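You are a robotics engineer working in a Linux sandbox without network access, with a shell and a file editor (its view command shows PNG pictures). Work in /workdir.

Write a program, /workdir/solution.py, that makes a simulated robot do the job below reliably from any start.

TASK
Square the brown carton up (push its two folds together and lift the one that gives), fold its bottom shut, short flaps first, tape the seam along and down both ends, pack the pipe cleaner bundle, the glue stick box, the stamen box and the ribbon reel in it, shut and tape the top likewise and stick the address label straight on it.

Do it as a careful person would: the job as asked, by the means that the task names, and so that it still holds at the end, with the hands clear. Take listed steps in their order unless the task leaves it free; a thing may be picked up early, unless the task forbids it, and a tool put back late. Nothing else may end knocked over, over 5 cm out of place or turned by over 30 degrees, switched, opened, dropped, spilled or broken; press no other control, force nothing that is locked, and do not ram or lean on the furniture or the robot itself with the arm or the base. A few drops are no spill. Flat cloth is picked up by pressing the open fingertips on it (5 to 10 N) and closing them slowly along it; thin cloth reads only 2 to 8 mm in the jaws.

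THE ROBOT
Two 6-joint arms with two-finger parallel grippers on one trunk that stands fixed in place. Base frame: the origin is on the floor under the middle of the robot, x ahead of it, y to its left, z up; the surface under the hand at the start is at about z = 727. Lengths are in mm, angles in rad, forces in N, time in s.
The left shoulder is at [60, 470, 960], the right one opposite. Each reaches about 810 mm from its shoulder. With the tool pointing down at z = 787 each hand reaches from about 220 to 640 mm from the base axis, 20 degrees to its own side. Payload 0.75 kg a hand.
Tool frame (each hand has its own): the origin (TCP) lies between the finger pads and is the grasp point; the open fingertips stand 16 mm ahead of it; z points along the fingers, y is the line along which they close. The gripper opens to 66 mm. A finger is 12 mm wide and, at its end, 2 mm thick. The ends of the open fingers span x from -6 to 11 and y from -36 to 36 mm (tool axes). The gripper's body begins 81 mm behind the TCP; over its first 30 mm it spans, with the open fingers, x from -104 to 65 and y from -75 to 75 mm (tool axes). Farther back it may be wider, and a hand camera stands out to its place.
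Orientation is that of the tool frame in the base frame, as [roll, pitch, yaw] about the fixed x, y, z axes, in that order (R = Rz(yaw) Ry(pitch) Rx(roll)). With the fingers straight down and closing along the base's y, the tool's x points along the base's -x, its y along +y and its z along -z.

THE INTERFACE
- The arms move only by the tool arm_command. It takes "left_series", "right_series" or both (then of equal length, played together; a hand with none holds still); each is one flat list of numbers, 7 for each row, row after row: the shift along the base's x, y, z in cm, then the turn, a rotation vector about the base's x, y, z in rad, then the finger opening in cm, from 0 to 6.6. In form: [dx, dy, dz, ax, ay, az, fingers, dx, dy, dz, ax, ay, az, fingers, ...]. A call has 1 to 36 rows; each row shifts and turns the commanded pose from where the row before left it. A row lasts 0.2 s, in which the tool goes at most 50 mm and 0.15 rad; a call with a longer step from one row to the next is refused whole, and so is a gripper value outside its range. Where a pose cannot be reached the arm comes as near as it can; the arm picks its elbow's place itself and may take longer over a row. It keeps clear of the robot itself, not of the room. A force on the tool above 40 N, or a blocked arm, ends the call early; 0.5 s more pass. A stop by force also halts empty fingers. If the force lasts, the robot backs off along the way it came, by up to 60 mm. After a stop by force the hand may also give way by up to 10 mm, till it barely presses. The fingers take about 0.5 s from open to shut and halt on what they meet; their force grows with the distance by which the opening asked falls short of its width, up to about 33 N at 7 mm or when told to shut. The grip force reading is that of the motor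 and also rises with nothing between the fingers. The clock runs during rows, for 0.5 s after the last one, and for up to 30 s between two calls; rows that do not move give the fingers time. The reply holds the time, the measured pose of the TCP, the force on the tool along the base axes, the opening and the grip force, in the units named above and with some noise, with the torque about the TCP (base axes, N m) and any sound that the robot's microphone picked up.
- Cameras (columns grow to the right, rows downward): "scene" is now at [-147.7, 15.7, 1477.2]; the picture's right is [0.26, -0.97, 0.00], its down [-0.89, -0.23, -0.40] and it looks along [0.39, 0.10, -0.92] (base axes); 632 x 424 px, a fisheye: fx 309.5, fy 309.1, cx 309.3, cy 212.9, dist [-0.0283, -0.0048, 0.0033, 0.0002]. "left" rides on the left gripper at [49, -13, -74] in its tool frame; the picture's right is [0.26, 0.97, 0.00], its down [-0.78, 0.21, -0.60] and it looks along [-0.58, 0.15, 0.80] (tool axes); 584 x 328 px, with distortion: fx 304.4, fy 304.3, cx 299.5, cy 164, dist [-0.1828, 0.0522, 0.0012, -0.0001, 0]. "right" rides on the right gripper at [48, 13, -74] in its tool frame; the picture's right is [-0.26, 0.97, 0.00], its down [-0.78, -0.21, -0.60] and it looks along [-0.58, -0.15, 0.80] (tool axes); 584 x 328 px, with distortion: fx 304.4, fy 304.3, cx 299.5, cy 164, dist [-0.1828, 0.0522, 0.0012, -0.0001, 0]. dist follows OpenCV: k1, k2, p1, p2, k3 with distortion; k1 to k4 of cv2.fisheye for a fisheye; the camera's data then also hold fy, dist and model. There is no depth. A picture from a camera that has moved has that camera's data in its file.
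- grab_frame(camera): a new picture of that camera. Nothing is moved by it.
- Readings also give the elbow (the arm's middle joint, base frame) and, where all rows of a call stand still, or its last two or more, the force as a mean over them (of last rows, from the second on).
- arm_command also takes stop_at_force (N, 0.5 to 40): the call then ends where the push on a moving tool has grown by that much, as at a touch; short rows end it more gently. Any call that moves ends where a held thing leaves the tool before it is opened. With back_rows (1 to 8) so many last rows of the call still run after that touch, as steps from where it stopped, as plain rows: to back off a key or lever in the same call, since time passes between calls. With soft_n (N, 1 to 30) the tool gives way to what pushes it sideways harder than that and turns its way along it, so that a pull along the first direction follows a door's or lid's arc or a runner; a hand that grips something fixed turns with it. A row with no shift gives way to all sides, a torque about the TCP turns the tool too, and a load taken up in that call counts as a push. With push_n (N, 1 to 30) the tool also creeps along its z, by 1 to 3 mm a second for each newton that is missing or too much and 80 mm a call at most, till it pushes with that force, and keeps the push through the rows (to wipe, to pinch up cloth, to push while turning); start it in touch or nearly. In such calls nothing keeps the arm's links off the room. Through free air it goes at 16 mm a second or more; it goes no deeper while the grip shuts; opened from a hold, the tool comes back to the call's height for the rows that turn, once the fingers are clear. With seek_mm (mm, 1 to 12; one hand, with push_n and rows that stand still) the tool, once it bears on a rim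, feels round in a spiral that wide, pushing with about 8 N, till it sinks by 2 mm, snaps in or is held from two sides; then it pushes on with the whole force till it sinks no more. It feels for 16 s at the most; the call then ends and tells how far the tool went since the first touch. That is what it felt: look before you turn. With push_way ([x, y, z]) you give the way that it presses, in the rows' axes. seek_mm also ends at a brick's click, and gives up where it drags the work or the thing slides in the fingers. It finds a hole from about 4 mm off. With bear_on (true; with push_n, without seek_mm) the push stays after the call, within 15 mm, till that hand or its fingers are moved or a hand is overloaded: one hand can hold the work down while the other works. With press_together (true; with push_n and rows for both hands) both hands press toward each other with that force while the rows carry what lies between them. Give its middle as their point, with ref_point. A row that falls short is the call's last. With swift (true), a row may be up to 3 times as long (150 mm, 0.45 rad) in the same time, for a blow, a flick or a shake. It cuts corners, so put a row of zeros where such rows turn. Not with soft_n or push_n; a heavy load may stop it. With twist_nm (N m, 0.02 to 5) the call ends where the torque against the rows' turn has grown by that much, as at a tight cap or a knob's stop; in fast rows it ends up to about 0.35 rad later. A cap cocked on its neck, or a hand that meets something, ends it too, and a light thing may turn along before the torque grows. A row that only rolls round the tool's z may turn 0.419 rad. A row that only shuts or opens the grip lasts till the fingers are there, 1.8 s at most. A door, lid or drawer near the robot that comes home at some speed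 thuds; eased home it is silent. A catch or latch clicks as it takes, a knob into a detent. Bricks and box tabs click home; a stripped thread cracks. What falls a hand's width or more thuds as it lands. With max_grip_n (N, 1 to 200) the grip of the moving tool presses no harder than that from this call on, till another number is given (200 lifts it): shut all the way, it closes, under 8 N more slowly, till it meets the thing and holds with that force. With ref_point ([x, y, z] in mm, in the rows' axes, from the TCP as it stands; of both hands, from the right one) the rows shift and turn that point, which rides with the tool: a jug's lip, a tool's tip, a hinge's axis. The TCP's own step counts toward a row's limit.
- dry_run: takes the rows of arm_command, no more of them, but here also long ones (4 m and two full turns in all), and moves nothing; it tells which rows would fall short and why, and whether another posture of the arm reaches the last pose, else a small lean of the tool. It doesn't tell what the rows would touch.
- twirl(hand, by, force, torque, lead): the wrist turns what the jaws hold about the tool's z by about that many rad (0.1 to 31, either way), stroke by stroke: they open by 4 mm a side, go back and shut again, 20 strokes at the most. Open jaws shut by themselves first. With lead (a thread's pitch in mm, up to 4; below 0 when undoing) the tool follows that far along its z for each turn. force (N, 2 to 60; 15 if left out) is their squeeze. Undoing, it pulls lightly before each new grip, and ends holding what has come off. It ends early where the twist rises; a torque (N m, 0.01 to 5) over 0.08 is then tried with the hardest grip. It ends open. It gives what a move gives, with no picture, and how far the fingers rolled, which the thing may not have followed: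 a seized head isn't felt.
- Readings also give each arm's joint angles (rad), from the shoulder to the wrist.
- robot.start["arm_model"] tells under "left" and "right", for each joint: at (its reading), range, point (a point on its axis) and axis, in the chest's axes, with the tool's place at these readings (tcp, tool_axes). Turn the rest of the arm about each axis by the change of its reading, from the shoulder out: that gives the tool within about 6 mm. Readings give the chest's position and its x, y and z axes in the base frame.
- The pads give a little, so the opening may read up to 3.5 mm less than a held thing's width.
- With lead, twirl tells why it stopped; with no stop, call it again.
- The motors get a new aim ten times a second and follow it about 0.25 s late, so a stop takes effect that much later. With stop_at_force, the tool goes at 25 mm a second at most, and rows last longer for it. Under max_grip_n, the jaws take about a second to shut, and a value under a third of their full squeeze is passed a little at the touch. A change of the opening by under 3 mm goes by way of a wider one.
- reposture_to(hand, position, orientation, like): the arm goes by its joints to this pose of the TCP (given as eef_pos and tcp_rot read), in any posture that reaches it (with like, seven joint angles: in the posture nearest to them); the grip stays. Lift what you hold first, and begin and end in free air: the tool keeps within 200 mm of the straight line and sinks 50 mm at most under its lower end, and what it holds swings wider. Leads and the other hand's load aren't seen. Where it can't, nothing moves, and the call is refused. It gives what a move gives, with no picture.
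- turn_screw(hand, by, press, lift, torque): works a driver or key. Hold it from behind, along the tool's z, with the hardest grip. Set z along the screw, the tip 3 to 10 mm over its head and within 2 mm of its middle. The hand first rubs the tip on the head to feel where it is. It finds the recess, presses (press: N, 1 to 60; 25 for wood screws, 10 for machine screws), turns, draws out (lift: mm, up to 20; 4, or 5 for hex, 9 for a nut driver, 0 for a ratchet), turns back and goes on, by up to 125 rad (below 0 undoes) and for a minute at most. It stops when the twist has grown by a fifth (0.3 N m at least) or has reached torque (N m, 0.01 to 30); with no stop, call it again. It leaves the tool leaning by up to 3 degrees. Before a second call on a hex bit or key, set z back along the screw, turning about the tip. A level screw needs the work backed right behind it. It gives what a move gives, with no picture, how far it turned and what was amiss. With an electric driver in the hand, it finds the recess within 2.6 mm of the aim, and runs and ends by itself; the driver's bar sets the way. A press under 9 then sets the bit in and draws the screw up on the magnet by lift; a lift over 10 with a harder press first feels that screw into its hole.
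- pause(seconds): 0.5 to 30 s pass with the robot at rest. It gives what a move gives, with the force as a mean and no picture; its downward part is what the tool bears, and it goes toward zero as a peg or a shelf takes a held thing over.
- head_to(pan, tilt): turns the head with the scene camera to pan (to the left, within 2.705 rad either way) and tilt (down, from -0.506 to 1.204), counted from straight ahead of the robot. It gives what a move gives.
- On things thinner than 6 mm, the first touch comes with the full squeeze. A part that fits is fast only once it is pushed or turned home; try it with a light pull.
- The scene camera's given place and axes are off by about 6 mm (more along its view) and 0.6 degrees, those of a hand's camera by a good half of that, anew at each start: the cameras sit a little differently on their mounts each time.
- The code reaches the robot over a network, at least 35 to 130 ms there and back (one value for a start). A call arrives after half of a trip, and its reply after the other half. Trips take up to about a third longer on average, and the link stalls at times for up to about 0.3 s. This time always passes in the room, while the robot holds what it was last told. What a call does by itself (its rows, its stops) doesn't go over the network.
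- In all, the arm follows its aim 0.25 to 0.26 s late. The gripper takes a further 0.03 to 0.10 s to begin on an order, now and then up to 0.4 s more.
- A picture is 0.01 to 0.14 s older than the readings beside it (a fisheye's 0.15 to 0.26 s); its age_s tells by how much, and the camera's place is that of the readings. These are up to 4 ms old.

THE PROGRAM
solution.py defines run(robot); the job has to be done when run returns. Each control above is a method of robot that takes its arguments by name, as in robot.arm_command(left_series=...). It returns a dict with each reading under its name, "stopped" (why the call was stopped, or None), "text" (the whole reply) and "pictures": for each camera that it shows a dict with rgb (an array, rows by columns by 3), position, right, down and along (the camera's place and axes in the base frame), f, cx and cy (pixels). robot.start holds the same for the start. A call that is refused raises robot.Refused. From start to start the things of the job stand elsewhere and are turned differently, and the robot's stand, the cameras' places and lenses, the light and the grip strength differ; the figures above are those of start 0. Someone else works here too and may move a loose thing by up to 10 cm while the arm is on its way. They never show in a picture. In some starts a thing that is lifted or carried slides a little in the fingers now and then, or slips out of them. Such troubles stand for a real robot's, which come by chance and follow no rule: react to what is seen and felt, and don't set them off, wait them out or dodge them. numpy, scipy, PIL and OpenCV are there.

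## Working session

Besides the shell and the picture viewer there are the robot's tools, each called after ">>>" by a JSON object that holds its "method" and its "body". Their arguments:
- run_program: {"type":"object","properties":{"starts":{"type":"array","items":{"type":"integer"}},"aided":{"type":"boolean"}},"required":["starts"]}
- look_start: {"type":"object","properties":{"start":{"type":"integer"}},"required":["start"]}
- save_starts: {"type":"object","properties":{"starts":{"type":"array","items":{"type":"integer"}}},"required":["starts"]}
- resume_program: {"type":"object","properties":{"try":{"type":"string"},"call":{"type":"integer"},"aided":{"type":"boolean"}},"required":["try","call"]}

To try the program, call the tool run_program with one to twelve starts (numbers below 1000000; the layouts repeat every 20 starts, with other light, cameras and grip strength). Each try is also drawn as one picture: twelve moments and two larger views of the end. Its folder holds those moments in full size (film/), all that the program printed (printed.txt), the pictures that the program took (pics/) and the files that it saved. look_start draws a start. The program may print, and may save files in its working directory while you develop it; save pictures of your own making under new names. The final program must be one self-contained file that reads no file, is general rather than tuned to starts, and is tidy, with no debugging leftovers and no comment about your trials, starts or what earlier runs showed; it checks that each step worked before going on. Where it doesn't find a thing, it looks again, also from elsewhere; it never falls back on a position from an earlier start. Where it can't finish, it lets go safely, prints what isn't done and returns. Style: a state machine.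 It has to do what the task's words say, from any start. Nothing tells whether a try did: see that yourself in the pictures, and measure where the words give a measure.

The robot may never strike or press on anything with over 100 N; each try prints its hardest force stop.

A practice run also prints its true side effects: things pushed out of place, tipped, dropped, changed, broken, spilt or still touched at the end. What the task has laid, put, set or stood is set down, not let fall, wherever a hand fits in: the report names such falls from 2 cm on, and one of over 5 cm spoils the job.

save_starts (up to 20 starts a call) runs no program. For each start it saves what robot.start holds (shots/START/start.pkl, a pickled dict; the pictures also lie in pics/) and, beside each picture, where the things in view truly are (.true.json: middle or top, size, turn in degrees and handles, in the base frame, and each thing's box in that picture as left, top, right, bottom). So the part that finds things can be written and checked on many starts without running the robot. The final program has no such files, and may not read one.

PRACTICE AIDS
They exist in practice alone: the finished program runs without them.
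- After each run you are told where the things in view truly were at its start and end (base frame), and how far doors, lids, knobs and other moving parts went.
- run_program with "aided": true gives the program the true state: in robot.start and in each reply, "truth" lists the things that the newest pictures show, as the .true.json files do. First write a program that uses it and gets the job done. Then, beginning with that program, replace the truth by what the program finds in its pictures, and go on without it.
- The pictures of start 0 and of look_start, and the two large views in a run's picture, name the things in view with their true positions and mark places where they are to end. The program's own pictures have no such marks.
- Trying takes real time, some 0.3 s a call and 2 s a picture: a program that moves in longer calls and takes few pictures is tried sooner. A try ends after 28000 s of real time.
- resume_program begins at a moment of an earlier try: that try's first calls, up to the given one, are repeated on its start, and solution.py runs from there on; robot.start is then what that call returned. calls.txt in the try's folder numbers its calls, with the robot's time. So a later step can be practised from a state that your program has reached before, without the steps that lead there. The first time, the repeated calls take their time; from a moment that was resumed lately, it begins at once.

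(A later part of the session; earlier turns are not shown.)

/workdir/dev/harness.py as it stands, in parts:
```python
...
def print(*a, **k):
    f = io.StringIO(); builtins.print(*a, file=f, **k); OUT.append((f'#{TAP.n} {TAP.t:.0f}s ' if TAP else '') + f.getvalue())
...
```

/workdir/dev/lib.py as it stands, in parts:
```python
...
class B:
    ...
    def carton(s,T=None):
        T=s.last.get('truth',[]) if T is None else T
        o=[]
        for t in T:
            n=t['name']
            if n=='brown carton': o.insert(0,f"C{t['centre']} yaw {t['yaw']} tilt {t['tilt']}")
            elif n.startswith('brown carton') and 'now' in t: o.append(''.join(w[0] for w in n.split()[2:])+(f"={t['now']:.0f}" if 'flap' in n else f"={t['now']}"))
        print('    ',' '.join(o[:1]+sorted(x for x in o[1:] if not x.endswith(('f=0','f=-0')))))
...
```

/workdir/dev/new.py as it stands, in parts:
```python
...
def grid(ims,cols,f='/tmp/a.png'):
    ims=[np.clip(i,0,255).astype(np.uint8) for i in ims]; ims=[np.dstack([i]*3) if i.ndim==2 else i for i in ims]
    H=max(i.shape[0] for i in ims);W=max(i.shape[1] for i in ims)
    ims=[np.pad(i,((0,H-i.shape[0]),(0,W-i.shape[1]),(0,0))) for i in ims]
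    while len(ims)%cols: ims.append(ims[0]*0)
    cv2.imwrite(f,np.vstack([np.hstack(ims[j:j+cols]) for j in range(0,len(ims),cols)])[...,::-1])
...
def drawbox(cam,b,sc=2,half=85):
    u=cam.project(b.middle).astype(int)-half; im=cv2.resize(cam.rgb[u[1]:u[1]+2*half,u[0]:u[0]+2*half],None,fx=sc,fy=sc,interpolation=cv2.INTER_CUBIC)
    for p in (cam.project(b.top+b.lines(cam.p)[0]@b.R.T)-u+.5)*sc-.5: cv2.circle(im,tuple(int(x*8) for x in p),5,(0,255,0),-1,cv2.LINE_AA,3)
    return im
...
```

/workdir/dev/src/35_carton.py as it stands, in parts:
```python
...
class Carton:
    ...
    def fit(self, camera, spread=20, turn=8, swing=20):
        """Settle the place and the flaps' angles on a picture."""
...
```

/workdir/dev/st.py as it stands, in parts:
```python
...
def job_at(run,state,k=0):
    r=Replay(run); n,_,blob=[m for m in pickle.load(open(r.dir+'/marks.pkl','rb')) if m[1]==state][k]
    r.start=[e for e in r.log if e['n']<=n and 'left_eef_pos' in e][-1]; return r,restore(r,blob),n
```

```bash
cd /workdir/dev; cat src/80_job.py src/40_bench.py
```

```text
# ------------------------------------------------------------------ the job

FOLDING_YAW, TAPING_YAW = 3, 44
# Poses (x, y, z, heading, pitch, roll) that show the table to the hands' cameras in many postures.
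CALIBRATION_VIEWS = {
    "left": [(280, 100, 880, -105, 35, 0), (400, 100, 880, -60, 75, 90), (280, -20, 1000, -30, 35, 180),
             (280, 100, 940, -60, 90, 0), (460, 40, 940, -105, 15, -135), (460, 100, 940, -90, 15, 135),
             (280, 40, 1000, -105, 55, -135), (340, -20, 880, -30, 35, 0)],
    "right": [(460, -360, 880, 105, 75, -45), (340, -300, 880, 90, 90, 45), (280, -300, 1000, 60, 55, 90),
              (400, -420, 940, 90, 15, 135), (460, -420, 880, 30, 35, 180), (460, -300, 940, 90, 15, -135),
              (340, -420, 1000, 60, 35, 180), (460, -300, 880, 30, 90, 90)]}
MOST_FAILURES, MOST_STEPS = 5, 120


class Job:
    """The state machine. Each state is a method that gives the name of the next one.
    After a failure it goes on with self.state, which a state may set for that case."""

    def __init__(self, robot):
        self.rig = Rig(robot)
        self.bench = Bench(self.rig)
        self.handler, self.folder = Handler(self.bench), Folder(self.bench)
        self.taper, self.labeller = Taper(self.bench), Labeller(self.bench)
        self.state = "survey"
        self.done, self.failures = Counter(), Counter()
        self.loose = list(ITEMS)
        self.to_do = ["square the carton up", "shut and tape its bottom", "pack the items",
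                      "shut and tape its top", "stick the label on straight"]

    def run(self):
        for _ in range(MOST_STEPS):
            state = self.state
            if self.attempt(state, lambda: setattr(self, "state", getattr(self, state)())):
                self.done[state] += 1
            else:
                self.failures[state] += 1
                self.let_go()
            if self.state is None or self.failures[state] >= MOST_FAILURES:
                break
        self.attempt("park", self.bench.park)
        print("Not done: " + "; ".join(self.to_do) if self.to_do else "The job is done.")

    def attempt(self, name, action, *arguments):
        try:
            action(*arguments)
        except (Trouble, self.rig.robot.Refused) as trouble:
            print(f"{name}: {trouble}")
            return False
        return True

    def let_go(self):
        """Stop pressing, put back what the hands hold, and draw them away."""
        self.attempt("let go", lambda: self.rig.move({hand: arm.goal for hand, arm in self.rig.arms.items()},
                                                     rows=4, push=RELAXED))
        for hand in HANDS:
            self.attempt("let go", self.free_hand, hand)

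    def free_hand(self, hand):
        arm = self.rig.arms[hand]
        if not arm.loaded or self.rig.width(hand) < 12:
            self.rig.release(hand, 6)
        elif arm.weight < 1:
            self.handler.put_back(hand)
        else:
            self.taper.put_back()
        self.rig.back_off(hand, 50)

    def work_place(self, yaw):
        return vec(360, np.clip(self.bench.things["mat"].place[1] + 30, -200, -155), yaw)

    def survey(self):
        """Look at the table from many postures, to learn where the hands truly are."""
        rig, bench = self.rig, self.bench
        bench.turn_head(*HEAD_POSES[0])
        scene = bench.look_for("mat", "flat carton")
        for name in ("label", *ITEMS):
            bench.spot(name, [scene])
        shots = [Shot("scene", scene, None)]
        for views in zip(*CALIBRATION_VIEWS.values()):
            rig.travel({hand: Pose(vec(*view[:3]), aim(*view[3:]), OPEN)
                        for hand, view in zip(HANDS, views)}, hold=1)
            shots += [Shot(hand, rig.picture(hand), rig.arms[hand].readings) for hand in HANDS]
        if min(calibrate(rig, shots, list(bench.things.values())).values()) < 120:
            raise Trouble("the cameras do not agree on the table")
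        bench.look_for("tape gun", "label")
        self.taper.home = self.taper.see_gun()
        return "make_room"

    def clear(self, camera, zones=()):
        """Move one item that is in the zones, or that no hand could pick up beside the
        open carton. False if none was moved."""
        opened = Carton(self.work_place(FOLDING_YAW), False, {"near": -50, "far": -50})
        work = [Block(self.work_place(yaw), (HALF_WIDTH + 8, HALF_LENGTH + 8), 900)
                for yaw in np.linspace(FOLDING_YAW, TAPING_YAW, 3)]

        def handy(item):
            return gap(item.footprint(), work) > 8 and any(self.handler.grasps(item, opened.blocks(14)))

        return any(self.handler.shift(item.name, camera, zones, handy)
                   for item in map(self.bench.things.get, self.loose)
                   if gap(item.footprint(), zones) < 8 or not handy(item))

    def make_room(self):
        """Drag the flat carton to where both hands reach its folds."""
        camera = self.bench.look_for(*ITEMS)
        place = self.bench.see_flat(camera)
        if self.done["make_room"] > 14:
            return "square"
        drag = self.folder.plan_drag(place) if self.folder.hindrance(place) else None
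        if self.clear(camera, squaring_room(place, dragged(place, *drag) if drag else place)):
            return "make_room"
        if drag:
            self.folder.drag(place, *drag)
            return "make_room"
        return "square"

    def square(self):
        bench = self.bench
        flat = bench.carton is None
        self.state = "make_room" if flat else "check_square"
        tube = Tube(bench.things["flat carton"].place, 2) if flat else bench.carton
        self.folder.square(tube, (0, 1, -1, 2, -2)[self.failures["square"]])
        bench.things.pop("flat carton", None)
        bench.carton = Tube(tube.place, 90)
        return "check_square"

    def check_square(self):
        self.folder.stand_by()
        self.bench.see_tube()
        return "square" if self.bench.carton.angle < (75 if self.done["square"] < 3 else 68) else "stand_up"

    def see_carton(self, swing=0):
        self.folder.stand_by()
        return self.bench.see_carton(swing)

    def place_carton(self, yaw=FOLDING_YAW, play=(26, 26, 6), swing=16):
        """Look at the carton, and set it on the work place if it is too far off."""
        self.see_carton(swing)
        carton = self.bench.carton
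        goal = Carton(self.work_place(yaw), carton.stilts, carton.flaps)
        if (abs(goal.place - carton.place) > play).any():
            self.folder.carry(goal, 8, force=8 if carton.stilts else 10)
            self.see_carton(swing=8)

    def stand_up(self):
        """Stand the squared carton up at the work place, its bottom on top. It is held
        lightly as it turns, or it would fold flat again."""
        if self.clear(self.bench.look_for(*ITEMS)):
            return "stand_up"
        self.folder.stand_by()
        self.bench.see_tube()
        place = self.work_place(FOLDING_YAW)
        if self.bench.carton.place[2] >= ASKEW:
            self.folder.carry(Tube(place - 75 * Y, 90), 32, (90, 90), offset=28)
            return "check_square"
        self.folder.carry(Carton(place, True), 55, (90, 180), rolling_force=6, offset=28)
        return "check_standing"

    def check_standing(self):
        try:
            self.see_carton()
        except Trouble:
            self.bench.carton = Tube(self.work_place(FOLDING_YAW) - 75 * Y, 90)
            self.state = "check_square"
            raise
        self.to_do.pop(0)
        return "fold_short_flaps"

    def fold_short_flaps(self):
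        self.place_carton()
        self.folder.fold_short_flaps()
        return "fold_long_flaps"

    def fold_long_flaps(self):
        self.place_carton()
        self.folder.fold_long_flaps()
        return "crease_long_flaps"

    def crease_long_flaps(self):
        self.see_carton(swing=16)
        self.folder.crease_long_flaps()
        return "turn_for_taping"

    def turn_for_taping(self):
        self.place_carton(TAPING_YAW, (16, 16, 5))
        return "fetch_gun"

    def fetch_gun(self):
        if self.failures["fetch_gun"] or "tape gun" not in self.bench.things:
            self.bench.look_for("tape gun")
        self.taper.fetch()
        return "tape"

    def tape(self):
        self.state = "check_gun"
        self.bench.see_carton(swing=8)
        self.taper.tape()
        return "return_gun"

    def return_gun(self):
        self.state = "check_gun"
        self.taper.put_back()
        return "check_gun"

    def check_gun(self):
        """The gun has to lie where it was found. If not, it is slid back there."""
        if self.failures["check_gun"] >= MOST_FAILURES - 2:
            return "check_tape"
        if self.failures["check_gun"] or "tape gun" not in self.bench.things:
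            self.bench.look_for("tape gun")
        gun, home = self.taper.see_gun(), self.taper.home
        if norm(gun.p - home.p + (gun.R - home.R) @ GUN_MIDDLE) > 32 or abs(wrap(gun.yaw - home.yaw)) > 18:
            self.taper.slide(gun)
            raise Trouble("the tape gun was not in its place")
        return "check_tape"

    def check_tape(self):
        """The tape has to lie along the whole seam and keep the flaps shut."""
        self.folder.stand_by()
        if not self.bench.see_taped():
            self.state = "turn_for_taping"
            raise Trouble("the tape does not cover the seam")
        self.to_do.pop(0)
        return "turn_over" if self.bench.carton.stilts else "stick_label"

    def turn_over(self):
        self.place_carton()
        if self.bench.carton.place[2] >= ASKEW:
            raise Trouble("the carton stands askew")
        self.folder.carry(Carton(self.work_place(FOLDING_YAW), False), 55, (180, 0))
        return "spread_flaps"

    def spread_flaps(self):
        self.place_carton(swing=26)
        if max(self.bench.carton.flaps[name] for name in LONG_FLAP.values()) < -38 + 4 * self.done["spread_flaps"]:
            return "pack"
        self.folder.spread_long_flaps()
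        self.bench.carton.flaps.update(near=-30, far=-30)      # midway, so that the next look decides
        return "spread_flaps"

    def pack(self):
        """Pack the next item, or have the left hand bring it within the right one's reach."""
        camera = self.bench.look_for(*self.loose)
        self.bench.see_carton()
        for _ in self.loose:
            name = self.loose[0]
            grasp = next(self.handler.packing_grasps(self.bench.things[name]), None)
            if grasp:
                self.state = "check_packed"
                self.handler.pack(name, grasp)
                return "check_packed"
            if self.handler.shift(name, camera, (), lambda item: any(self.handler.packing_grasps(item, 6))):
                return "pack"
            self.loose.append(self.loose.pop(0))
        raise Trouble("cannot get any item within the right hand's reach")

    def check_packed(self):
        if not self.handler.see_packed(self.loose[:1]):
            self.state = "pack"
            raise Trouble(f"the {self.loose[0]} is not in the carton")
        self.loose.pop(0)
        if self.loose:
            return "pack"
        self.to_do.pop(0)
        return "fold_short_flaps"

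    def stick_label(self):
        self.bench.look_for("label")
        self.bench.see_carton()
        self.labeller.peel()
        self.state = "check_label"
        self.labeller.stick()
        return "check_label"

    def check_label(self):
        self.bench.park()
        self.state = "stick_label"
        if self.labeller.see_label() < 10:
            self.to_do.pop(0)
        return None


def run(robot):
    Job(robot).run()


# ---------------------------------------------------------------- the bench

ITEMS = ("pipe cleaner bundle", "glue stick box", "stamen box", "ribbon reel")
HEAD_POSES = ((-0.2, 0.9), (-0.5, 0.85), (0.15, 0.95))
PARKED = {hand: Pose(vec(225, 530 * SIDE[hand], 1050), aim(0, 90), OPEN) for hand in HANDS}
OVERVIEWS = ({"left": (330, 60), "right": (470, -570)}, {"left": (460, 260), "right": (350, -220)})
# The leaflet, which leans back, and the hamper tray, counted from the mat's middle.
BESIDE_THE_MAT = (Block(280 * X, (50, 260), 830), Block(350 * X, (50, 260), 990),
                  Block(vec(-37, 620, 0), (128, 152), 757))
# Where things are looked for (middle, spread, yaws), and the score that counts as found.
Search = namedtuple("Search", "middle spread yaws needed")
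SEARCHES = {"mat": Search(None, None, None, 0.05),
            "flat carton": Search((420, -260), (160, 210), (-56, 56), 0.35),
            "tape gun": Search((450, -500), (280, 280), None, 0.48),
            "label": Search((520, 110), (160, 260), (-45, 45), 0.5),
            **dict.fromkeys(ITEMS, Search((420, -100), (240, 520), None, 0.5))}


class Bench:
    """Where things are on the table, and moves that keep clear of them."""

    def __init__(self, rig):
        self.rig = rig
        self.things = {}
        self.carton = None

    def floor_at(self, point):
        mat = self.things.get("mat")
        return MAT if mat and gap(at_height(point, TABLE)[None], mat.blocks()) < 0 else TABLE

    def blocks(self, *ignored):
        mat = self.things.get("mat")
        found = [Block(ZERO, PLATFORM[-1, :2] + 5, PLATFORM[-1, 2] + 3)]
        found += [Block(at_height(arm.shoulder, yaw), (112, 48), 900)
                  for arm in self.rig.arms.values() for yaw in range(0, 180, 45)]
        if mat:
            found += [block._replace(place=block.place + mat.place) for block in BESIDE_THE_MAT]
        if self.carton and "carton" not in ignored:
            found += self.carton.blocks()
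        return found + [block for name, thing in self.things.items()
                        if name not in (*ignored, "mat") for block in thing.blocks()]

    def fly(self, targets, *ignored, bend=1):
        """Bring hands to their poses, high enough over everything on the way."""
        targets = {hand: self.rig.arms[hand].leaned(target) for hand, target in targets.items()}
        blocks, ups, overs = self.blocks(*ignored), {}, {}
        for hand, target in targets.items():
            arm = self.rig.arms[hand]
            for level in np.arange(TABLE + 35, 1020, 25):
                ups[hand], overs[hand] = (arm.raised(pose, level) for pose in (arm.goal, target))
                if all(gap(arm.points(pose), blocks) > 10
                       for pose in arm.swing(ups[hand], overs[hand], 20, bend)):
                    break
        if any(norm(ups[hand].p - self.rig.arms[hand].goal.p) > 1 for hand in targets):
            self.rig.move(ups, step=25)
        self.rig.travel(overs, bend)
        if any(norm(overs[hand].p - targets[hand].p) > 1 for hand in targets):
            self.rig.move(targets, step=25, trim=True)

    def park(self, *hands):
        away = {hand: PARKED[hand] for hand in hands or HANDS
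                if norm(self.rig.arms[hand].goal.p - PARKED[hand].p) > 30
                and not self.rig.arms[hand].loaded}
        if away:
            self.fly(away)

    def turn_head(self, pan, tilt):
        self.rig.take(self.rig.robot.head_to(pan=pan, tilt=tilt))

    def view_from(self, hand, point, distance, heading=None, pitch=55):
        """A pose from which a hand's camera looks down on a point."""
        arm = self.rig.arms[hand]
        for pitch, roll in ((pitch, 155), (45, 155), (70, 90), (80, 0)):
            pose = reach(point, aim(heading or heading_of(point - arm.shoulder), pitch, roll), OPEN,
                         arm.mount.p + distance * arm.mount.R[:, 2])
            if arm.can_reach(pose):
                return pose
        raise OutOfReach(f"the {hand} camera cannot look at {point.round()}")

    def viewpoints(self):
        """Pictures of the table, from one place after another."""
        self.park()
        yield [self.rig.picture("scene")]
        free = [hand for hand, arm in self.rig.arms.items() if not arm.loaded]
        for points in OVERVIEWS:
            self.fly({hand: self.view_from(hand, vec(*points[hand], TABLE), 400) for hand in free})
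            yield [self.rig.picture(hand) for hand in free]
        self.park()
        for pose in HEAD_POSES[1:]:
            self.turn_head(*pose)
            camera = self.rig.picture("scene")
            self.turn_head(*HEAD_POSES[0])
            yield [camera]

    def spot(self, name, cameras, search=None):
        """Find a thing in pictures and note its place. False if it isn't there."""
        search = search or SEARCHES[name]
        rivals = [block for other, thing in self.things.items() if name in ITEMS
                  and other not in (name, "mat", "flat carton") for block in thing.blocks()]
        thing = find(name, cameras, *search[:3], rivals)
        if name in ITEMS and self.floor_at(thing.p) != thing.floor:
            thing.floor = MAT
            refine(thing, cameras)
        if thing.score > search.needed:
            self.things[name] = thing
        return thing.score > search.needed

    def look_for(self, *names):
        """Find things anew. Gives the first picture taken for it."""
        cameras = []
        for more in self.viewpoints():
            cameras += more
            names = [name for name in names if not self.spot(name, cameras)]
            if not names:
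                return cameras[0]
        raise Trouble("cannot find the " + " or the ".join(names))

    def see_flat(self, camera):
        """Settle the flat carton's place by its edges, as its colour is much like the table's."""
        flat = self.things["flat carton"]
        guesses = (flat.place, find(flat.name, [camera], *SEARCHES[flat.name][:3]).place)
        tube = max((Tube(place, 2).fit(camera, 32, 12, 0) for place in guesses), key=lambda tube: tube.score)
        if tube.score < 0.2:
            raise Trouble("cannot find the flat carton")
        flat.place = tube.place
        return flat.place

    def see_tube(self):
        """Settle the place of the carton on its side, and how far it is opened."""
        camera, place = self.rig.picture("scene"), self.carton.place

        def best(place, angles, spread, turn):
            return max((Tube(place, angle).fit(camera, spread, turn, 0) for angle in angles),
                       key=lambda tube: tube.score)

        for angles, spread, turn in ((range(66, 100, 8), 36, 8), (range(5, 105, 5), 36, 14),
                                     (range(66, 100, 8), 112, 20)):
            tube = best(place, angles, spread, turn)
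            tube = best(tube.place, range(tube.angle - 10, tube.angle + 11, 2), 16, 2)
            if tube.score > 0.36:
                break
        if tube.score < 0.27:
            raise Trouble("the carton does not look as it should")
        self.carton = tube

    def see_taped(self):
        """Whether the carton's upper flaps lie shut, with tape along the seam and down both ends."""
        scene = self.rig.picture("scene")
        shut = Carton(self.carton.place, self.carton.stilts, dict.fromkeys(WALLS, 90)).fit(scene, 28, 10, 0)

        def covered(camera, points):
            red = [sample(camera.tint, camera.project(shut.top + (points + X * x) @ shut.R.T))[:, 0]
                   for x in (-7, 7, -47, 47)]
            return np.mean(np.minimum(*red[:2]) - np.maximum(*red[2:]) > 0.03)

        seam = covered(scene, lattice((0,), range(-95, 96, 10), (CARD / 2,)))
        if seam < 0.4:
            return False
        self.carton = shut
        tail = lattice((0,), (HALF_LENGTH + CARD / 2,), range(-38, -7, 5))
        self.fly({"right": self.view_from("right", shut.at(0, -HALF_LENGTH, -25), 240, shut.place[2] + 50, 15)})
        return min(seam, covered(scene, tail), covered(self.rig.picture("right"), tail * (1, -1, 1))) > 0.85

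    def see_carton(self, swing=0):
        """Settle the carton's place, and its flaps within swing, on a new picture."""
        camera = self.rig.picture("scene")
        for spread, turn in ((32, 10), (112, 30)):
            carton = copy.deepcopy(self.carton).fit(camera, spread, turn, swing)
            if carton.score > 0.27:
                self.carton = carton
                return camera
        raise Trouble("the carton does not look as it should")
```

```bash
cd /workdir/dev; cat src/30_things.py src/35_carton.py; cat st.py new.py
```

```text
# ----------------------------------------------------- things on the table

TABLE, MAT = 725.0, 727.0
Part = namedtuple("Part", "outline low high colours")
# period is the turn that leaves a shape the same. bulk lists the room that it takes, as
# (x, y, length, width, low, high), where that is more than its first part.
Shape = namedtuple("Shape", "parts period bulk", defaults=(None,))
Block = namedtuple("Block", "place half top bottom", defaults=(0,))


def gaps(points, blocks):
    """Each point's distance from the nearest of the blocks; below zero inside one."""
    least = np.full(len(points), math.inf)
    for place, half, top, bottom in blocks:
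        local = (points - at_height(place, (top + bottom) / 2)) @ rz(place[2])
        beyond = abs(local) - (*half, (top - bottom) / 2)
        least = np.minimum(least, np.linalg.norm(np.maximum(beyond, 0), axis=1)
                           + np.minimum(beyond.max(1), 0))
    return least


def gap(points, blocks):
    return gaps(points, blocks).min()


def oblong(length, width, x=0.0, y=0.0):
    return np.array([(1, -1), (1, 1), (-1, 1), (-1, -1)]) * (length / 2, width / 2) + (x, y)


def disc(radius, x=0.0, y=0.0):
    return np.array([(x + radius * cos(a), y + radius * sin(a)) for a in range(0, 360, 12)])


FLAT_CARTON = np.array([(126, -177.5), (126, 30), (126, 177), (-126, 177), (-126, 30), (-126, -177.5)])
# The gun's origin is its roller and its x runs from the handle to the roller.
SHAPES = {
    "mat": Shape([Part(oblong(350, 420), 0.5, 2, "slate pale")], 180),
    "flat carton": Shape([Part(FLAT_CARTON, 3.5, (15, 8, 11, 8, 15, 15), "brown orange")], 180),
    "pipe cleaner bundle": Shape([Part(oblong(137, 36), 3, 25, "lilac pink white")], 180),
    "glue stick box": Shape([Part(oblong(105, 34), 1, 18, "blue pale white")], 180),
    "stamen box": Shape([Part(oblong(48, 48), 1, 28, "pink lilac white")], 90),
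    "ribbon reel": Shape([Part(disc(24), 2, 26, "red pink")], 0),
    "label": Shape([Part(oblong(90, 62), 75, 75.5, "white")], 180, 
                   [(38, 0, 120, 120, -50, 76), (-33, 0, 24, 62, 62, 76)]),
    "tape gun": Shape([Part(disc(37, -103.3, 59.6), 54, 54, "blue pale slate"),
                       Part(oblong(130, 20, -228, 31.4), 14, 42, "blue pale slate")], 360,
                      [(-103, 56, 104, 114, -50, 59), (-20, 15, 66, 60, -50, 59), (-226, 32, 136, 24, -50, 47)]),
}


class Thing:
    """A shape lying on the table at place = (x, y, yaw)."""

    def __init__(self, name, place=(0, 0, 0), floor=TABLE):
        self.name, self.shape = name, SHAPES[name]
        self.place, self.floor = vec(*place), floor
        self.score = 0.0

    @property
    def p(self):
        return at_height(self.place, self.floor)

    @property
    def yaw(self):
        return self.place[2]

    @property
    def R(self):
        return rz(self.yaw)

    @property
    def radius(self):
        return max(np.linalg.norm(part.outline, axis=1).max() for part in self.shape.parts)

    @property
    def size(self):
        part = self.shape.parts[0]
        return vec(*np.ptp(part.outline, axis=0), np.max(part.high))

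    def blocks(self):
        return [Block(at_height(self.p + rz(self.yaw) @ (x, y, 0), self.yaw),
                      (length / 2, width / 2), self.floor + high, self.floor + low)
                for x, y, length, width, low, high
                in self.shape.bulk or [(0, 0, *self.size[:2], -50, self.size[2])]]

    def footprint(self, margin=0, count=32):
        points, out = self.rim(self.shape.parts[0], self.p, count=count)
        return (points + margin * out) * (1, 1, 0) + Z * self.floor

    def rim(self, part, eye, places=None, count=48):
        """Points on a part's silhouette as seen from an eye, and their outward
        directions, for one place or an array of places."""
        places = self.place if places is None else places
        corners = part.outline @ (1, 1j)
        sides = np.roll(corners, -1) - corners
        ends = np.cumsum(abs(sides))
        along = (np.arange(count) + 0.5) / count * ends[-1]
        k = np.searchsorted(ends, along)
        turn = np.exp(1j * np.radians(places[..., 2:]))
        ways = sides[k] / abs(sides[k]) * turn
        points = ((corners[k] + sides[k]) * turn - (ends[k] - along) * ways
                  + places[..., :1] + 1j * places[..., 1:2])
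        facing = ((eye[0] + 1j * eye[1] - points) / ways).imag < 0
        z = self.floor + np.where(facing, part.low, np.broadcast_to(part.high, len(sides))[k])
        return np.stack([points.real, points.imag, z], -1), np.stack([ways.imag, -ways.real, 0 * z], -1)

    def match(self, camera, places, margin):
        """Up to 1, for a silhouette that has the thing's colours just inside it and
        not just outside. What is hidden counts neither way."""
        total, chance = 0, 0 if self.radius > 200 else 0.5
        for part in self.shape.parts:
            points, out = self.rim(part, camera.p, places, 36)
            image = np.dstack([camera.colour(part.colours), camera.clear])
            inner, outer = (sample(image, camera.project(points + k * out)) for k in (-margin, margin))
            total += (((inner - outer)[..., 0] - chance) * inner[..., 1] * outer[..., 1]).mean(-1)
        return total / len(self.shape.parts) / (1 - chance)

    def edges(self, camera, window):
        """Where the picture shows the silhouette, up to window mm from where it is
        expected: points in the thing's frame, their pixels, and normals in the picture."""
        found = []
        for part in self.shape.parts:
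            points, out = self.rim(part, camera.p, count=int(30 + self.radius / 2.5))
            pixels = camera.project(points)
            normals = (camera.project(points + np.cross(Z, out)) - pixels) @ [[0, 1], [-1, 0]]
            normals /= np.linalg.norm(normals, axis=1, keepdims=True) + 1e-9
            scale = ((camera.project(points + out) - pixels) * normals).sum(1)
            normals *= np.sign(scale)[:, None]
            span = max(2.0, window * camera.focal[0] / np.linalg.norm(points - camera.p, axis=1).mean())
            steps = np.arange(-span - 3, span + 3.1, 0.5)
            lines = pixels[:, None] + steps[:, None] * normals[:, None]
            rgb, own, clear = (sample(image, lines) for image in
                               (camera.rgb, camera.colour(part.colours), camera.clear))
            slope = np.linalg.norm(rgb[:, 8:-4] - rgb[:, 4:-8], axis=2)
            fitting = own[:, :-12] * (clear - own)[:, 12:] > 0.6
            best = (slope * fitting)[:, 1:-1].argmax(1) + 1
            each = np.arange(len(best))
            before, peak, after = (slope[each, best + k] for k in (-1, 0, 1))
            good = (fitting[each, best] & (peak > np.maximum(before, after)) & (peak > 15)
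                    & ((points - camera.p) @ camera.R[:, 2] > 30))
            at = steps[best + 6] + 0.25 * (after - before) / np.maximum(2 * peak - before - after, 1e-3)
            found.append(np.hstack([(points - self.p) @ rz(self.yaw),
                                    pixels + at[:, None] * normals, normals])[good])
        return np.vstack(found)


def edge_errors(camera, place, floor, edges):
    points = at_height(place, floor) + edges[:, :3] @ rz(place[2]).T
    return ((camera.project(points) - edges[:, 3:5]) * edges[:, 5:]).sum(1)


def refine(thing, cameras):
    """Settle a thing's place on its edges in the pictures."""
    for window in (9, 5, 3):
        seen, start = [thing.edges(camera, window) for camera in cameras], thing.place
        thing.place = least_squares(
            lambda place: np.concatenate([edge_errors(camera, place, thing.floor, edges)
                                          for camera, edges in zip(cameras, seen)]
                                         + [(place - start) / 15]),
            start, loss="cauchy", f_scale=window / 4).x
    thing.score = max(thing.match(camera, thing.place, 9) for camera in cameras)
    return thing


def find_mat(cameras):
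    """Much of the mat's edge is hidden, so take the nearest place that covers all that shows of it."""
    mat = Thing("mat")
    points = lattice(range(0, 750, 3), range(-660, 180, 3), (MAT,)).reshape(250, -1, 3)
    shown = np.max([sample(c.colour(mat.shape.parts[0].colours), c.project(points)) for c in cameras], axis=0)
    covered = cv2.boxFilter(shown, -1, (mat.size[1::-1] / 3).astype(int), normalize=False,
                            borderType=cv2.BORDER_CONSTANT)
    mat.place = at_height(points.reshape(-1, 3)[(covered - points[..., 0] / 3).argmax()], 0)
    return refine(mat, cameras)


def find(name, cameras, middle, spread, yaws=None, taken=()):
    """The best place for a thing within spread of a middle; its score says how good it is."""
    if name == "mat":
        return find_mat(cameras)
    thing = Thing(name)
    spots = lattice(*(np.arange(m - s, m + s + 1, 7) for m, s in zip(middle, np.broadcast_to(spread, 2))))
    spots = spots[gaps(np.insert(spots, 2, TABLE, axis=1), taken) > 5]
    if not len(spots):
        return thing
    part = thing.shape.parts[0]
    anchor = part.outline.mean(0) @ (1, 1j)
    if name != "flat carton":
        near = spots[:, None] + np.vstack([disc(15)[::5], disc(35)[::3]])
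        near = np.dstack([near, np.full(near.shape[:2], TABLE + np.max(part.high))])
        telltale = "red" if "red" in part.colours else part.colours
        amount = sum(sample(c.colour(telltale), c.project(near)).mean(1) for c in cameras)
        spots = spots[amount >= min(0.15, amount.max() / 3)]
    first, last = yaws or (0, thing.shape.period)
    best = -math.inf
    for yaw in np.arange(first, last + 1, 700 / thing.radius):
        back = anchor * np.exp(1j * math.radians(yaw))
        places = np.column_stack([spots - (back.real, back.imag), np.full(len(spots), yaw)])
        scores = sum(np.maximum(thing.match(camera, places, 7), -0.1) for camera in cameras)
        if scores.max() > best:
            best, thing.place = scores.max(), places[scores.argmax()]
    return refine(thing, cameras)


# ------------------------------------------------------------- calibration

Shot = namedtuple("Shot", "name camera readings")
ARM_DOUBT = vec(0.015, 0.015, 0.015, 0.015, 0.04, 0.08, 3, 3, 3, 0.005, 0.005, 0.005)
SCENE_DOUBT = vec(6, 6, 10, 0.01, 0.01, 0.01)
FINGER_CORNERS = np.array([(7.1, -33.4, 16.2), (7.1, 33.4, 16.2)])


def fingertips(cameras, mount):
    """The pixels of the open fingers' corners, which stay put while all else moves."""
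    mean = np.mean([camera.rgb[..., 0] for camera in cameras], axis=0).astype(np.uint8)
    pixels = []
    for inward, guess in zip((1, -1), cameras[0].placed(*mount[:2]).project(FINGER_CORNERS)):
        u, v = guess.astype(int) - 32
        dark = cv2.threshold(mean[v:v + 76, u:u + 64], 0, 1, cv2.THRESH_BINARY_INV | cv2.THRESH_OTSU)[1]
        labels = cv2.connectedComponents(dark, connectivity=4)[1]
        finger = np.argwhere(labels == np.bincount(labels[dark > 0]).argmax())[:, ::-1]
        ahead = finger @ (inward, -1.3)
        pixels.append(finger[ahead > ahead.max() - 1.5].mean(0) + (u, v))
    return np.array(pixels)


def calibrate(rig, shots, things):
    """Fit the joints' offsets, the cameras' mounts and the things' places to the
    edges in all shots. Gives the number of edge points that each camera agrees with."""
    mounts = {hand: arm.mount for hand, arm in rig.arms.items()}
    views = {hand: [shot.camera for shot in shots if shot.name == hand] for hand in HANDS}
    tips = {hand: fingertips(views[hand], mounts[hand]) for hand in HANDS}
    starts = np.array([thing.place for thing in things])
    doubt = np.concatenate([ARM_DOUBT, ARM_DOUBT, SCENE_DOUBT, np.tile((20, 20, 5), len(things))])

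    def apply(unknowns):
        left, right, scene, moves = np.split(unknowns * doubt, (12, 24, 30))
        for (hand, arm), v in zip(rig.arms.items(), (left, right)):
            arm.offset = v[:6]
            arm.mount = Pose(mounts[hand].p + v[6:9], rotmat(v[9:]) @ mounts[hand].R)
        rig.scene_shift, rig.scene_turn = scene[:3], rotmat(scene[3:])
        for thing, place in zip(things, starts + moves.reshape(-1, 3)):
            thing.place = place
        return [rig.locate(*shot) for shot in shots]

    def errors(unknowns, seen):
        of_edges = [np.concatenate([edge_errors(camera, thing.place, thing.floor, edges)
                                    for thing, edges in zip(things, found) if len(edges)] + [[]])
                    for camera, found in zip(apply(unknowns), seen)]
        of_tips = [views[hand][0].placed(*arm.mount[:2]).project(FINGER_CORNERS) - tips[hand]
                   for hand, arm in rig.arms.items()]
        return of_edges + [np.repeat(of_tips, 40) / 3]

    unknowns = np.zeros(len(doubt))
    for window in (40, 30, 20, 12, 8, 5, 3, 3):
        seen = [[thing.edges(camera, window) for thing in things] for camera in apply(unknowns)]
        now = np.concatenate(errors(unknowns, seen))
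        slopes = np.array([np.concatenate(errors(unknowns + nudge, seen)) - now
                           for nudge in np.eye(len(doubt)) * 1e-3]).T * 1e3
        step = np.zeros(len(doubt))
        for scale in np.geomspace(window, window / 4, 8):
            weights = 0.1 / (scale**2 + (now + slopes @ step) ** 2)
            step = -np.linalg.solve(slopes.T * weights @ slopes + np.eye(len(doubt)),
                                    slopes.T @ (weights * now) + unknowns)
        unknowns = unknowns + step
    agreed = Counter()
    for shot, left_over in zip(shots, errors(unknowns, seen)):
        agreed[shot.name] += int((abs(left_over) < 1).sum())
    return agreed


# -------------------------------------------------------- the carton, set up

HALF_WIDTH, HALF_LENGTH, CARD, FLAP = 76.7, 107.0, 3.5, 75.5
# Each wall's outward direction, its distance from the middle, half its width and half its height.
WALLS = {"near": (-X, HALF_WIDTH, HALF_LENGTH, 51), "far": (X, HALF_WIDTH, HALF_LENGTH, 51),
         "left": (Y, HALF_LENGTH, HALF_WIDTH, 47), "right": (-Y, HALF_LENGTH, HALF_WIDTH, 47)}
LONG_FLAP = {"left": "near", "right": "far"}           # the one that each hand works


class Carton:
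    """The squared carton, on its open flaps (stilts) or on its shut bottom. Its frame
    has y along the seam and its origin level with the upper long flaps' hinges.
    flaps holds the upper flaps' angles from upright, inward."""

    def __init__(self, place, stilts, flaps=()):
        self.place, self.stilts = vec(*place), stilts
        self.flaps = dict.fromkeys(WALLS, 0.0) | dict(flaps)
        self.score = 0.0

    @property
    def R(self):
        return rz(self.place[2])

    @property
    def top(self):
        return at_height(self.place, MAT + 102 + (FLAP if self.stilts else CARD / 2))

    @property
    def middle(self):
        return self.top - 51 * Z

    def at(self, x, y, z):
        return self.top + self.R @ vec(x, y, z)

    def on_flap(self, name, angle, radius, off=0, y=0):
        """The point at a radius from a flap's hinge and off mm outside it, at an angle."""
        out, distance, _, height = WALLS[name]
        return self.at(*out * (distance - radius * sin(angle) + off * cos(angle)) + Y * y
                       + Z * (height - 51 + radius * cos(angle) + off * sin(angle)))

    def blocks(self, margin=0):
        spread = FLAP * sin(max(0, -min(self.flaps.values())))
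        return [Block(self.place, vec(HALF_WIDTH + wider, HALF_LENGTH) + CARD + margin,
                      self.top[2] + CARD + FLAP * max(cos(self.flaps[name]) for name in names))
                for wider, names in ((0, HANDS), (spread, LONG_FLAP.values()))]

    def panels(self):
        """The upper flaps and then the sides below them, each as a corner and two edges."""
        upper, rest = [], []
        for name, (out, distance, width, height) in WALLS.items():
            across, angle = np.cross(Z, out), self.flaps[name]
            hinge = out * (distance + 1) + Z * (height - 51)
            upper.append((hinge - across * (width - 2), across * 2 * (width - 2),
                          FLAP * (Z * cos(angle) - out * sin(angle))))
            rest.append((hinge - across * width, across * 2 * width, Z * (MAT - self.top[2] - hinge[2])))
        return np.array(upper + rest)

    def lines(self, eye):
        """Points on the panels' edges that an eye sees, in the carton's frame, with each
        edge's direction and the direction into its panel."""
        panels, found = self.panels(), []
        for (corner, a, b), angle in itertools.zip_longest(panels, self.flaps.values(), fillvalue=0):
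            sides = [(corner + b, a, -b), (corner, b, a), (corner + a, b, -a)]
            if abs(angle) > 25:
                sides.append((corner, a, b))
            for start, way, inward in sides:
                shares = np.arange(4, norm(way), 8)[:, None] / norm(way)
                found.append(np.broadcast_arrays(start + shares * way, unit(way), unit(inward)))
        points, ways, inward = np.hstack(found)
        rays = (eye - self.top) @ self.R - points
        rays /= np.linalg.norm(rays, axis=1, keepdims=True)
        seen = np.ones(len(points), bool)
        for corner, a, b in panels:
            normal = np.cross(a, b)
            ahead = (corner - points) @ normal / (rays @ normal + 1e-9)
            hit = points + ahead[:, None] * rays - corner
            seen &= ~((ahead > 4) & (abs(hit @ a / (a @ a) - 0.5) < 0.5)
                      & (abs(hit @ b / (b @ b) - 0.5) < 0.5))
        return points[seen], ways[seen], inward[seen]

    def match(self, camera, places, stride=1):
        """For each place, how well each point of the carton's edges agrees with the picture."""
        points, ways, inward = (some[::stride] for some in self.lines(camera.p))
        turns = Rotation.from_euler("z", places[:, 2:], degrees=True).as_matrix().transpose(0, 2, 1)
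        tops = np.column_stack([places[:, :2], np.full(len(places), self.top[2])])[:, None]
        pixels, onward, inside = (camera.project(tops + some @ turns)
                                  for some in (points, points + ways, points + 8 * inward))
        along = onward - pixels
        along /= np.linalg.norm(along, axis=-1, keepdims=True)
        slopes = sample(camera.slopes, pixels)
        contrast = np.linalg.norm(slopes[..., :2] * along[..., 1:] - slopes[..., 2:] * along[..., :1],
                                  axis=-1)
        foreign = sample(camera.colour("slate pale blue"), inside)
        return (contrast / (contrast + 5) - 0.3 - 0.5 * foreign) * sample(camera.clear, pixels)

    def fit(self, camera, spread=20, turn=8, swing=20):
        """Settle the place and the flaps' angles on a picture."""
        for spread, turn, swing, step in ((spread, turn, swing, 4), (4, 2, min(swing, 8), 1),
                                          (1, 0.5, 0, 0.5)):
            shifts = np.arange(-spread, spread + 0.1, step)
            places = self.place + lattice(shifts, shifts, np.arange(-turn, turn + 0.1, step / 2))
            scores = np.concatenate([self.match(camera, some, 1 + spread // 30).sum(1)
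                                     for some in np.array_split(places, len(places) // 1500 + 1)])
            self.place = places[scores.argmax()]
            for name, angle in self.flaps.items():
                tried = {}
                for self.flaps[name] in angle + np.arange(-swing, swing + 0.1, 2):
                    tried[self.flaps[name]] = self.match(camera, self.place[None]).sum()
                self.flaps[name] = max(tried, key=lambda a: tried[a] - abs(a - angle) / 50)
        agreement = self.match(camera, self.place[None])
        self.score = agreement.sum() / max(np.count_nonzero(agreement), 80)
        return self


CREASE = vec(0, -30, 0)                      # the flat carton's crease on the mat, from its middle
FOLD_RADIUS = {"left": 210, "right": 150}    # from that crease to each fold


class Tube(Carton):
    """The carton on its side, opened by an angle. Its place is that of the flat carton."""

    def __init__(self, place, angle):
        super().__init__(place, False)
        self.flaps, self.angle = {}, angle
        self.across = Y * FOLD_RADIUS["left"]
        self.upward = vec(0, -cos(angle), sin(angle)) * FOLD_RADIUS["right"]

    @property
    def top(self):
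        return at_height(self.place, MAT + CARD)

    @property
    def middle(self):
        return self.at(*CREASE + (self.across + self.upward) / 2)

    def blocks(self):
        return [Block(at_height(self.middle, self.place[2]),
                      (51 + FLAP, HALF_LENGTH + CARD + abs(self.upward[1]) / 2),
                      MAT + 3 * CARD + self.upward[2])]

    def panels(self):
        ways = (self.across, self.upward, -self.across, -self.upward)
        return np.array([(CREASE + end - way + CARD * np.cross(unit(way), X), way, X * side * (depth + FLAP))
                         for end, way, depth in zip(np.cumsum(ways, axis=0), ways, (51, 47) * 2)
                         for side in (1, -1)])
exec(open('/workdir/dev/tr.py').read().split('if __name__')[0])
exec(open('/workdir/dev/x_job.py').read().split('F0=[0]')[0])
def job_at(run,state,k=0):
    r=Replay(run); n,_,blob=[m for m in pickle.load(open(r.dir+'/marks.pkl','rb')) if m[1]==state][k]
    r.start=[e for e in r.log if e['n']<=n and 'left_eef_pos' in e][-1]; return r,restore(r,blob),n
import glob,pickle,sys,os,json,time
for _f in sorted(glob.glob('/workdir/dev/src/*.py')): exec(compile(open(_f).read(),_f,'exec'))
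np.set_printoptions(precision=1,suppress=True,linewidth=200)
def shot(i):
    s=pickle.load(open(f'/workdir/shots/{i}/start.pkl','rb')); T={}
    for c in ['scene','left','right']:
        for t in json.load(open(f'/workdir/shots/{i}/pics/000_{c}.true.json'))['things']: T[t['name']]=t
    return s,T
class Still:
    def __init__(s,i): s.start=shot(i)[0]
    def grab_frame(s,camera): return s.start
def grid(ims,cols,f='/tmp/a.png'):
    ims=[np.clip(i,0,255).astype(np.uint8) for i in ims]; ims=[np.dstack([i]*3) if i.ndim==2 else i for i in ims]
    H=max(i.shape[0] for i in ims);W=max(i.shape[1] for i in ims)
    ims=[np.pad(i,((0,H-i.shape[0]),(0,W-i.shape[1]),(0,0))) for i in ims]
    while len(ims)%cols: ims.append(ims[0]*0)
    cv2.imwrite(f,np.vstack([np.hstack(ims[j:j+cols]) for j in range(0,len(ims),cols)])[...,::-1])
class Replay:
    "a recorded try; at(n) makes the rig stand as at call n"
    def __init__(s,run):
        s.dir=sorted(glob.glob(f'/workdir/runs/{run}'))[0]; s.log=pickle.load(open(s.dir+'/log.pkl','rb')); s.by={e['n']:e for e in s.log}
        s.frames=[(e['n'],e['kw']['camera']) for e in s.log if e['call']=='grab_frame']
        fs=sorted(glob.glob(s.dir+'/pics/*.png'),key=lambda f:int(os.path.basename(f).split('_')[0])); s.file=dict(zip(s.frames[::-1],fs[::-1]))
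        s.file.update({(0,c):f'{s.dir}/pics/000_{c}.png' for c in('scene','left','right')}); s.start=s.full(s.log[0]) if s.log[0]['n']==0 else s.log[0]
        s.T={t['name']:t for e in s.log for t in e.get('truth',[])}
    def full(s,e): return dict(e,pictures={c:dict(P,rgb=cv2.imread(s.file[e['n'],c])[...,::-1]) for c,P in e['pics'].items()})
    def grab_frame(s,camera): return s.full(s.by[s.n])
    def at(s,rig,n):
        s.n=n; rig.take([e for e in s.log if e['n']<=n and 'left_eef_pos' in e][-1])
    def pic(s,rig,n):
        s.at(rig,n); return rig.picture(s.by[n]['kw']['camera'])
    def truth(s,n): return {t['name']:t for e in s.log if e['n']<=n for t in e.get('truth',[])}
COL=dict(brown=(150,110,70),orange=(255,140,0),slate=(60,80,120),blue=(0,90,255),pale=(150,220,255),lilac=(170,90,255),pink=(255,130,190),red=(255,0,0),white=(255,255,255),dark=(40,40,40),green=(0,150,0))
def classes(cam): return np.array([COL[e[0]] for e in PALETTE])[cam.classes]*(.5+.5*cam.clear[...,None])
def draw(cam,things,w=3,sc=1):
    im=cv2.resize(cam.rgb,None,fx=sc,fy=sc,interpolation=cv2.INTER_CUBIC)
    def dots(U,col):
        for u in (U+.5)*sc-.5:
            if abs(u).max()<5000: cv2.circle(im,tuple(int(x*8) for x in u),8,col,-1,cv2.LINE_AA,3)
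    for th in things:
        for part in th.shape.parts: dots(cam.project(th.rim(part,cam.p,count=int(30+th.radius/2.5))[0]),(255,0,0))
        dots(th.edges(cam,w)[:,3:5],(0,255,0))
    return im
def load(st):
    r=Replay(f'033_start{st}'); rig=Rig(r); a,rig.scene_shift,rig.scene_turn,th=pickle.load(open(f'/tmp/cal{st}.pkl','rb'))
    for h in HANDS: rig.arms[h].offset=a[h][0]; rig.arms[h].nominal=rig.arms[h].mount; rig.arms[h].mount=Pose(*a[h][1])
    return r,rig,[Thing(*t) for t in th]
ST=(0,1,2,4,5,7,8,9,13,14)
def topview(cam,th,x0,x1,y0,y1,z,res,gridmm=0):
    xs=np.arange(x1,x0,-res); ys=np.arange(y1,y0,-res)
    G=np.stack([*np.meshgrid(xs,ys,indexing='ij'),np.full((len(xs),len(ys)),z)],-1); im=sample(cam.rgb,cam.project(th.p+G@rz(th.yaw).T))
    if gridmm: im[(abs(wrap(G[...,0],gridmm))<res*.51)&(abs(wrap(G[...,1],gridmm))<res*1.51)|(abs(wrap(G[...,0],gridmm))<res*1.51)&(abs(wrap(G[...,1],gridmm))<res*.51)]=(0,255,0)
    return im
def drawbox(cam,b,sc=2,half=85):
    u=cam.project(b.middle).astype(int)-half; im=cv2.resize(cam.rgb[u[1]:u[1]+2*half,u[0]:u[0]+2*half],None,fx=sc,fy=sc,interpolation=cv2.INTER_CUBIC)
    for p in (cam.project(b.top+b.lines(cam.p)[0]@b.R.T)-u+.5)*sc-.5: cv2.circle(im,tuple(int(x*8) for x in p),5,(0,255,0),-1,cv2.LINE_AA,3)
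    return im
exec(open('/workdir/dev/truth.py').read())
```

```bash
cd /workdir/dev; ./fl 060 170 12; ls /workdir/runs | tail -15
```

```text
-- 060_start1
#490 1088s The job is done.
-- 060_start11
#571 1315s The job is done.
-- 060_start20
#674 1580s The job is done.
-- 060_start23
#488 1099s The job is done.
-- 060_start26
#522 1195s The job is done.
-- 060_start28
#521 1156s The job is done.
-- 060_start29
#549 1203s The job is done.
-- 060_start30
#217 503s turn_over: the carton does not look as it should
#272 634s pack: the fingers missed the stamen box
#282 653s pack: the stamen box is no longer where it was
#292 671s pack: the stamen box is no longer where it was
#302 689s pack: the stamen box is no longer where it was
-- 060_start34
#52 115s make_room: stopped in row 4 (right hand): the force on the tool passed its limit at 40 N (the readings are from after the stop); the commanded pose is now the me
#80 166s square: the carton stayed flat
#93 193s square: a finger slipped past its fold
#423 967s turn_for_taping: stopped in row 6 (left hand): the arm was blocked (hand on something outside); the commanded pose is now the measured one
#554 1234s The job is done.
-- 060_start35
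#234 530s spread_flaps: the carton does not look as it should
#536 1154s The job is done.
-- 060_start37
#220 545s turn_over: the carton does not look as it should
#227 557s turn_over: the carton does not look as it should
#234 569s turn_over: the carton does not look as it should
#241 581s turn_over: the carton does not look as it should
#248 593s turn_over: the carton does not look as it should
#254 608s Not done: pack the items; shut and tape its top; stick the label on straight
-- 060_start38
#207 468s tape: the tape has torn
#222 503s check_tape: the tape does not cover the seam
#406 882s pack: cannot get any item within the right hand's reach
#414 899s pack: cannot get any item within the right hand's reach
#422 917s pack: cannot get any item within the right hand's reach
058_start6
058_start7
058_start9
060_start1
060_start11
060_start20
060_start23
060_start26
060_start28
060_start29
060_start30
060_start34
060_start35
060_start37
060_start38
```

```bash
cd /workdir/dev; cat > /tmp/t3.py <<'E'
exec(open('/workdir/dev/st.py').read())
ims=[]
for run,state,k in (('060_start37','turn_over',0),('060_start37','turn_over',1),('060_start30','turn_over',0),('060_start35','spread_flaps',0),('060_start38','turn_over',0),('060_start1','turn_over',0)):
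    r,job,n=job_at(run,state,k)
    fs=[m for m,c in r.frames if m>n and c=='scene'][:1]
    for m in fs:
        cam=r.pic(job.rig,m)
        c=copy.deepcopy(job.bench.carton); c.fit(cam,32,10,16 if state=='turn_over' else 26)
        print(run,state,n,m,job.bench.carton.place,job.bench.carton.flaps,'->',c.place,c.flaps,round(c.score,3))
        ims.append(drawbox(cam,c,3,75))
grid(ims,3)
E
python3 /tmp/t3.py
```

```text
060_start37 turn_over 206 208 [ 362.  -207.5   51.8] {'near': np.float64(90.0), 'far': np.float64(90.0), 'left': np.float64(90.0), 'right': np.float64(90.0)} -> [ 363.  -207.5   51.8] {'near': np.float64(96.0), 'far': np.float64(96.0), 'left': np.float64(82.0), 'right': np.float64(84.0)} 0.299
060_start37 turn_over 225 227 [ 360. -200.    3.] {'near': np.float64(96.0), 'far': np.float64(96.0), 'left': np.float64(82.0), 'right': np.float64(84.0)} -> [ 353.5 -201.     5.5] {'near': np.float64(94.0), 'far': np.float64(94.0), 'left': np.float64(86.0), 'right': np.float64(84.0)} 0.259
060_start30 turn_over 203 205 [ 353.  -200.5   46.8] {'near': np.float64(90.0), 'far': np.float64(90.0), 'left': np.float64(90.0), 'right': np.float64(90.0)} -> [ 354.  -201.    46.8] {'near': np.float64(94.0), 'far': np.float64(96.0), 'left': np.float64(82.0), 'right': np.float64(84.0)} 0.307
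060_start35 spread_flaps 213 215 [ 360.  -195.3    3. ] {'near': 0.0, 'far': 0.0, 'left': 0.0, 'right': 0.0} -> [ 359.  -197.3    4.5] {'near': np.float64(22.0), 'far': np.float64(0.0), 'left': np.float64(0.0), 'right': np.float64(0.0)} 0.283
060_start38 turn_over 295 297 [ 359.  -205.5   49.8] {'near': np.float64(90.0), 'far': np.float64(90.0), 'left': np.float64(90.0), 'right': np.float64(90.0)} -> [ 359.5 -206.    49.5] {'near': np.float64(96.0), 'far': np.float64(96.0), 'left': np.float64(84.0), 'right': np.float64(82.0)} 0.325
060_start1 turn_over 215 217 [ 357.5 -203.    45.5] {'near': np.float64(90.0), 'far': np.float64(90.0), 'left': np.float64(90.0), 'right': np.float64(90.0)} -> [ 359.  -203.5   45.2] {'near': np.float64(94.0), 'far': np.float64(94.0), 'left': np.float64(82.0), 'right': np.float64(84.0)} 0.34
```

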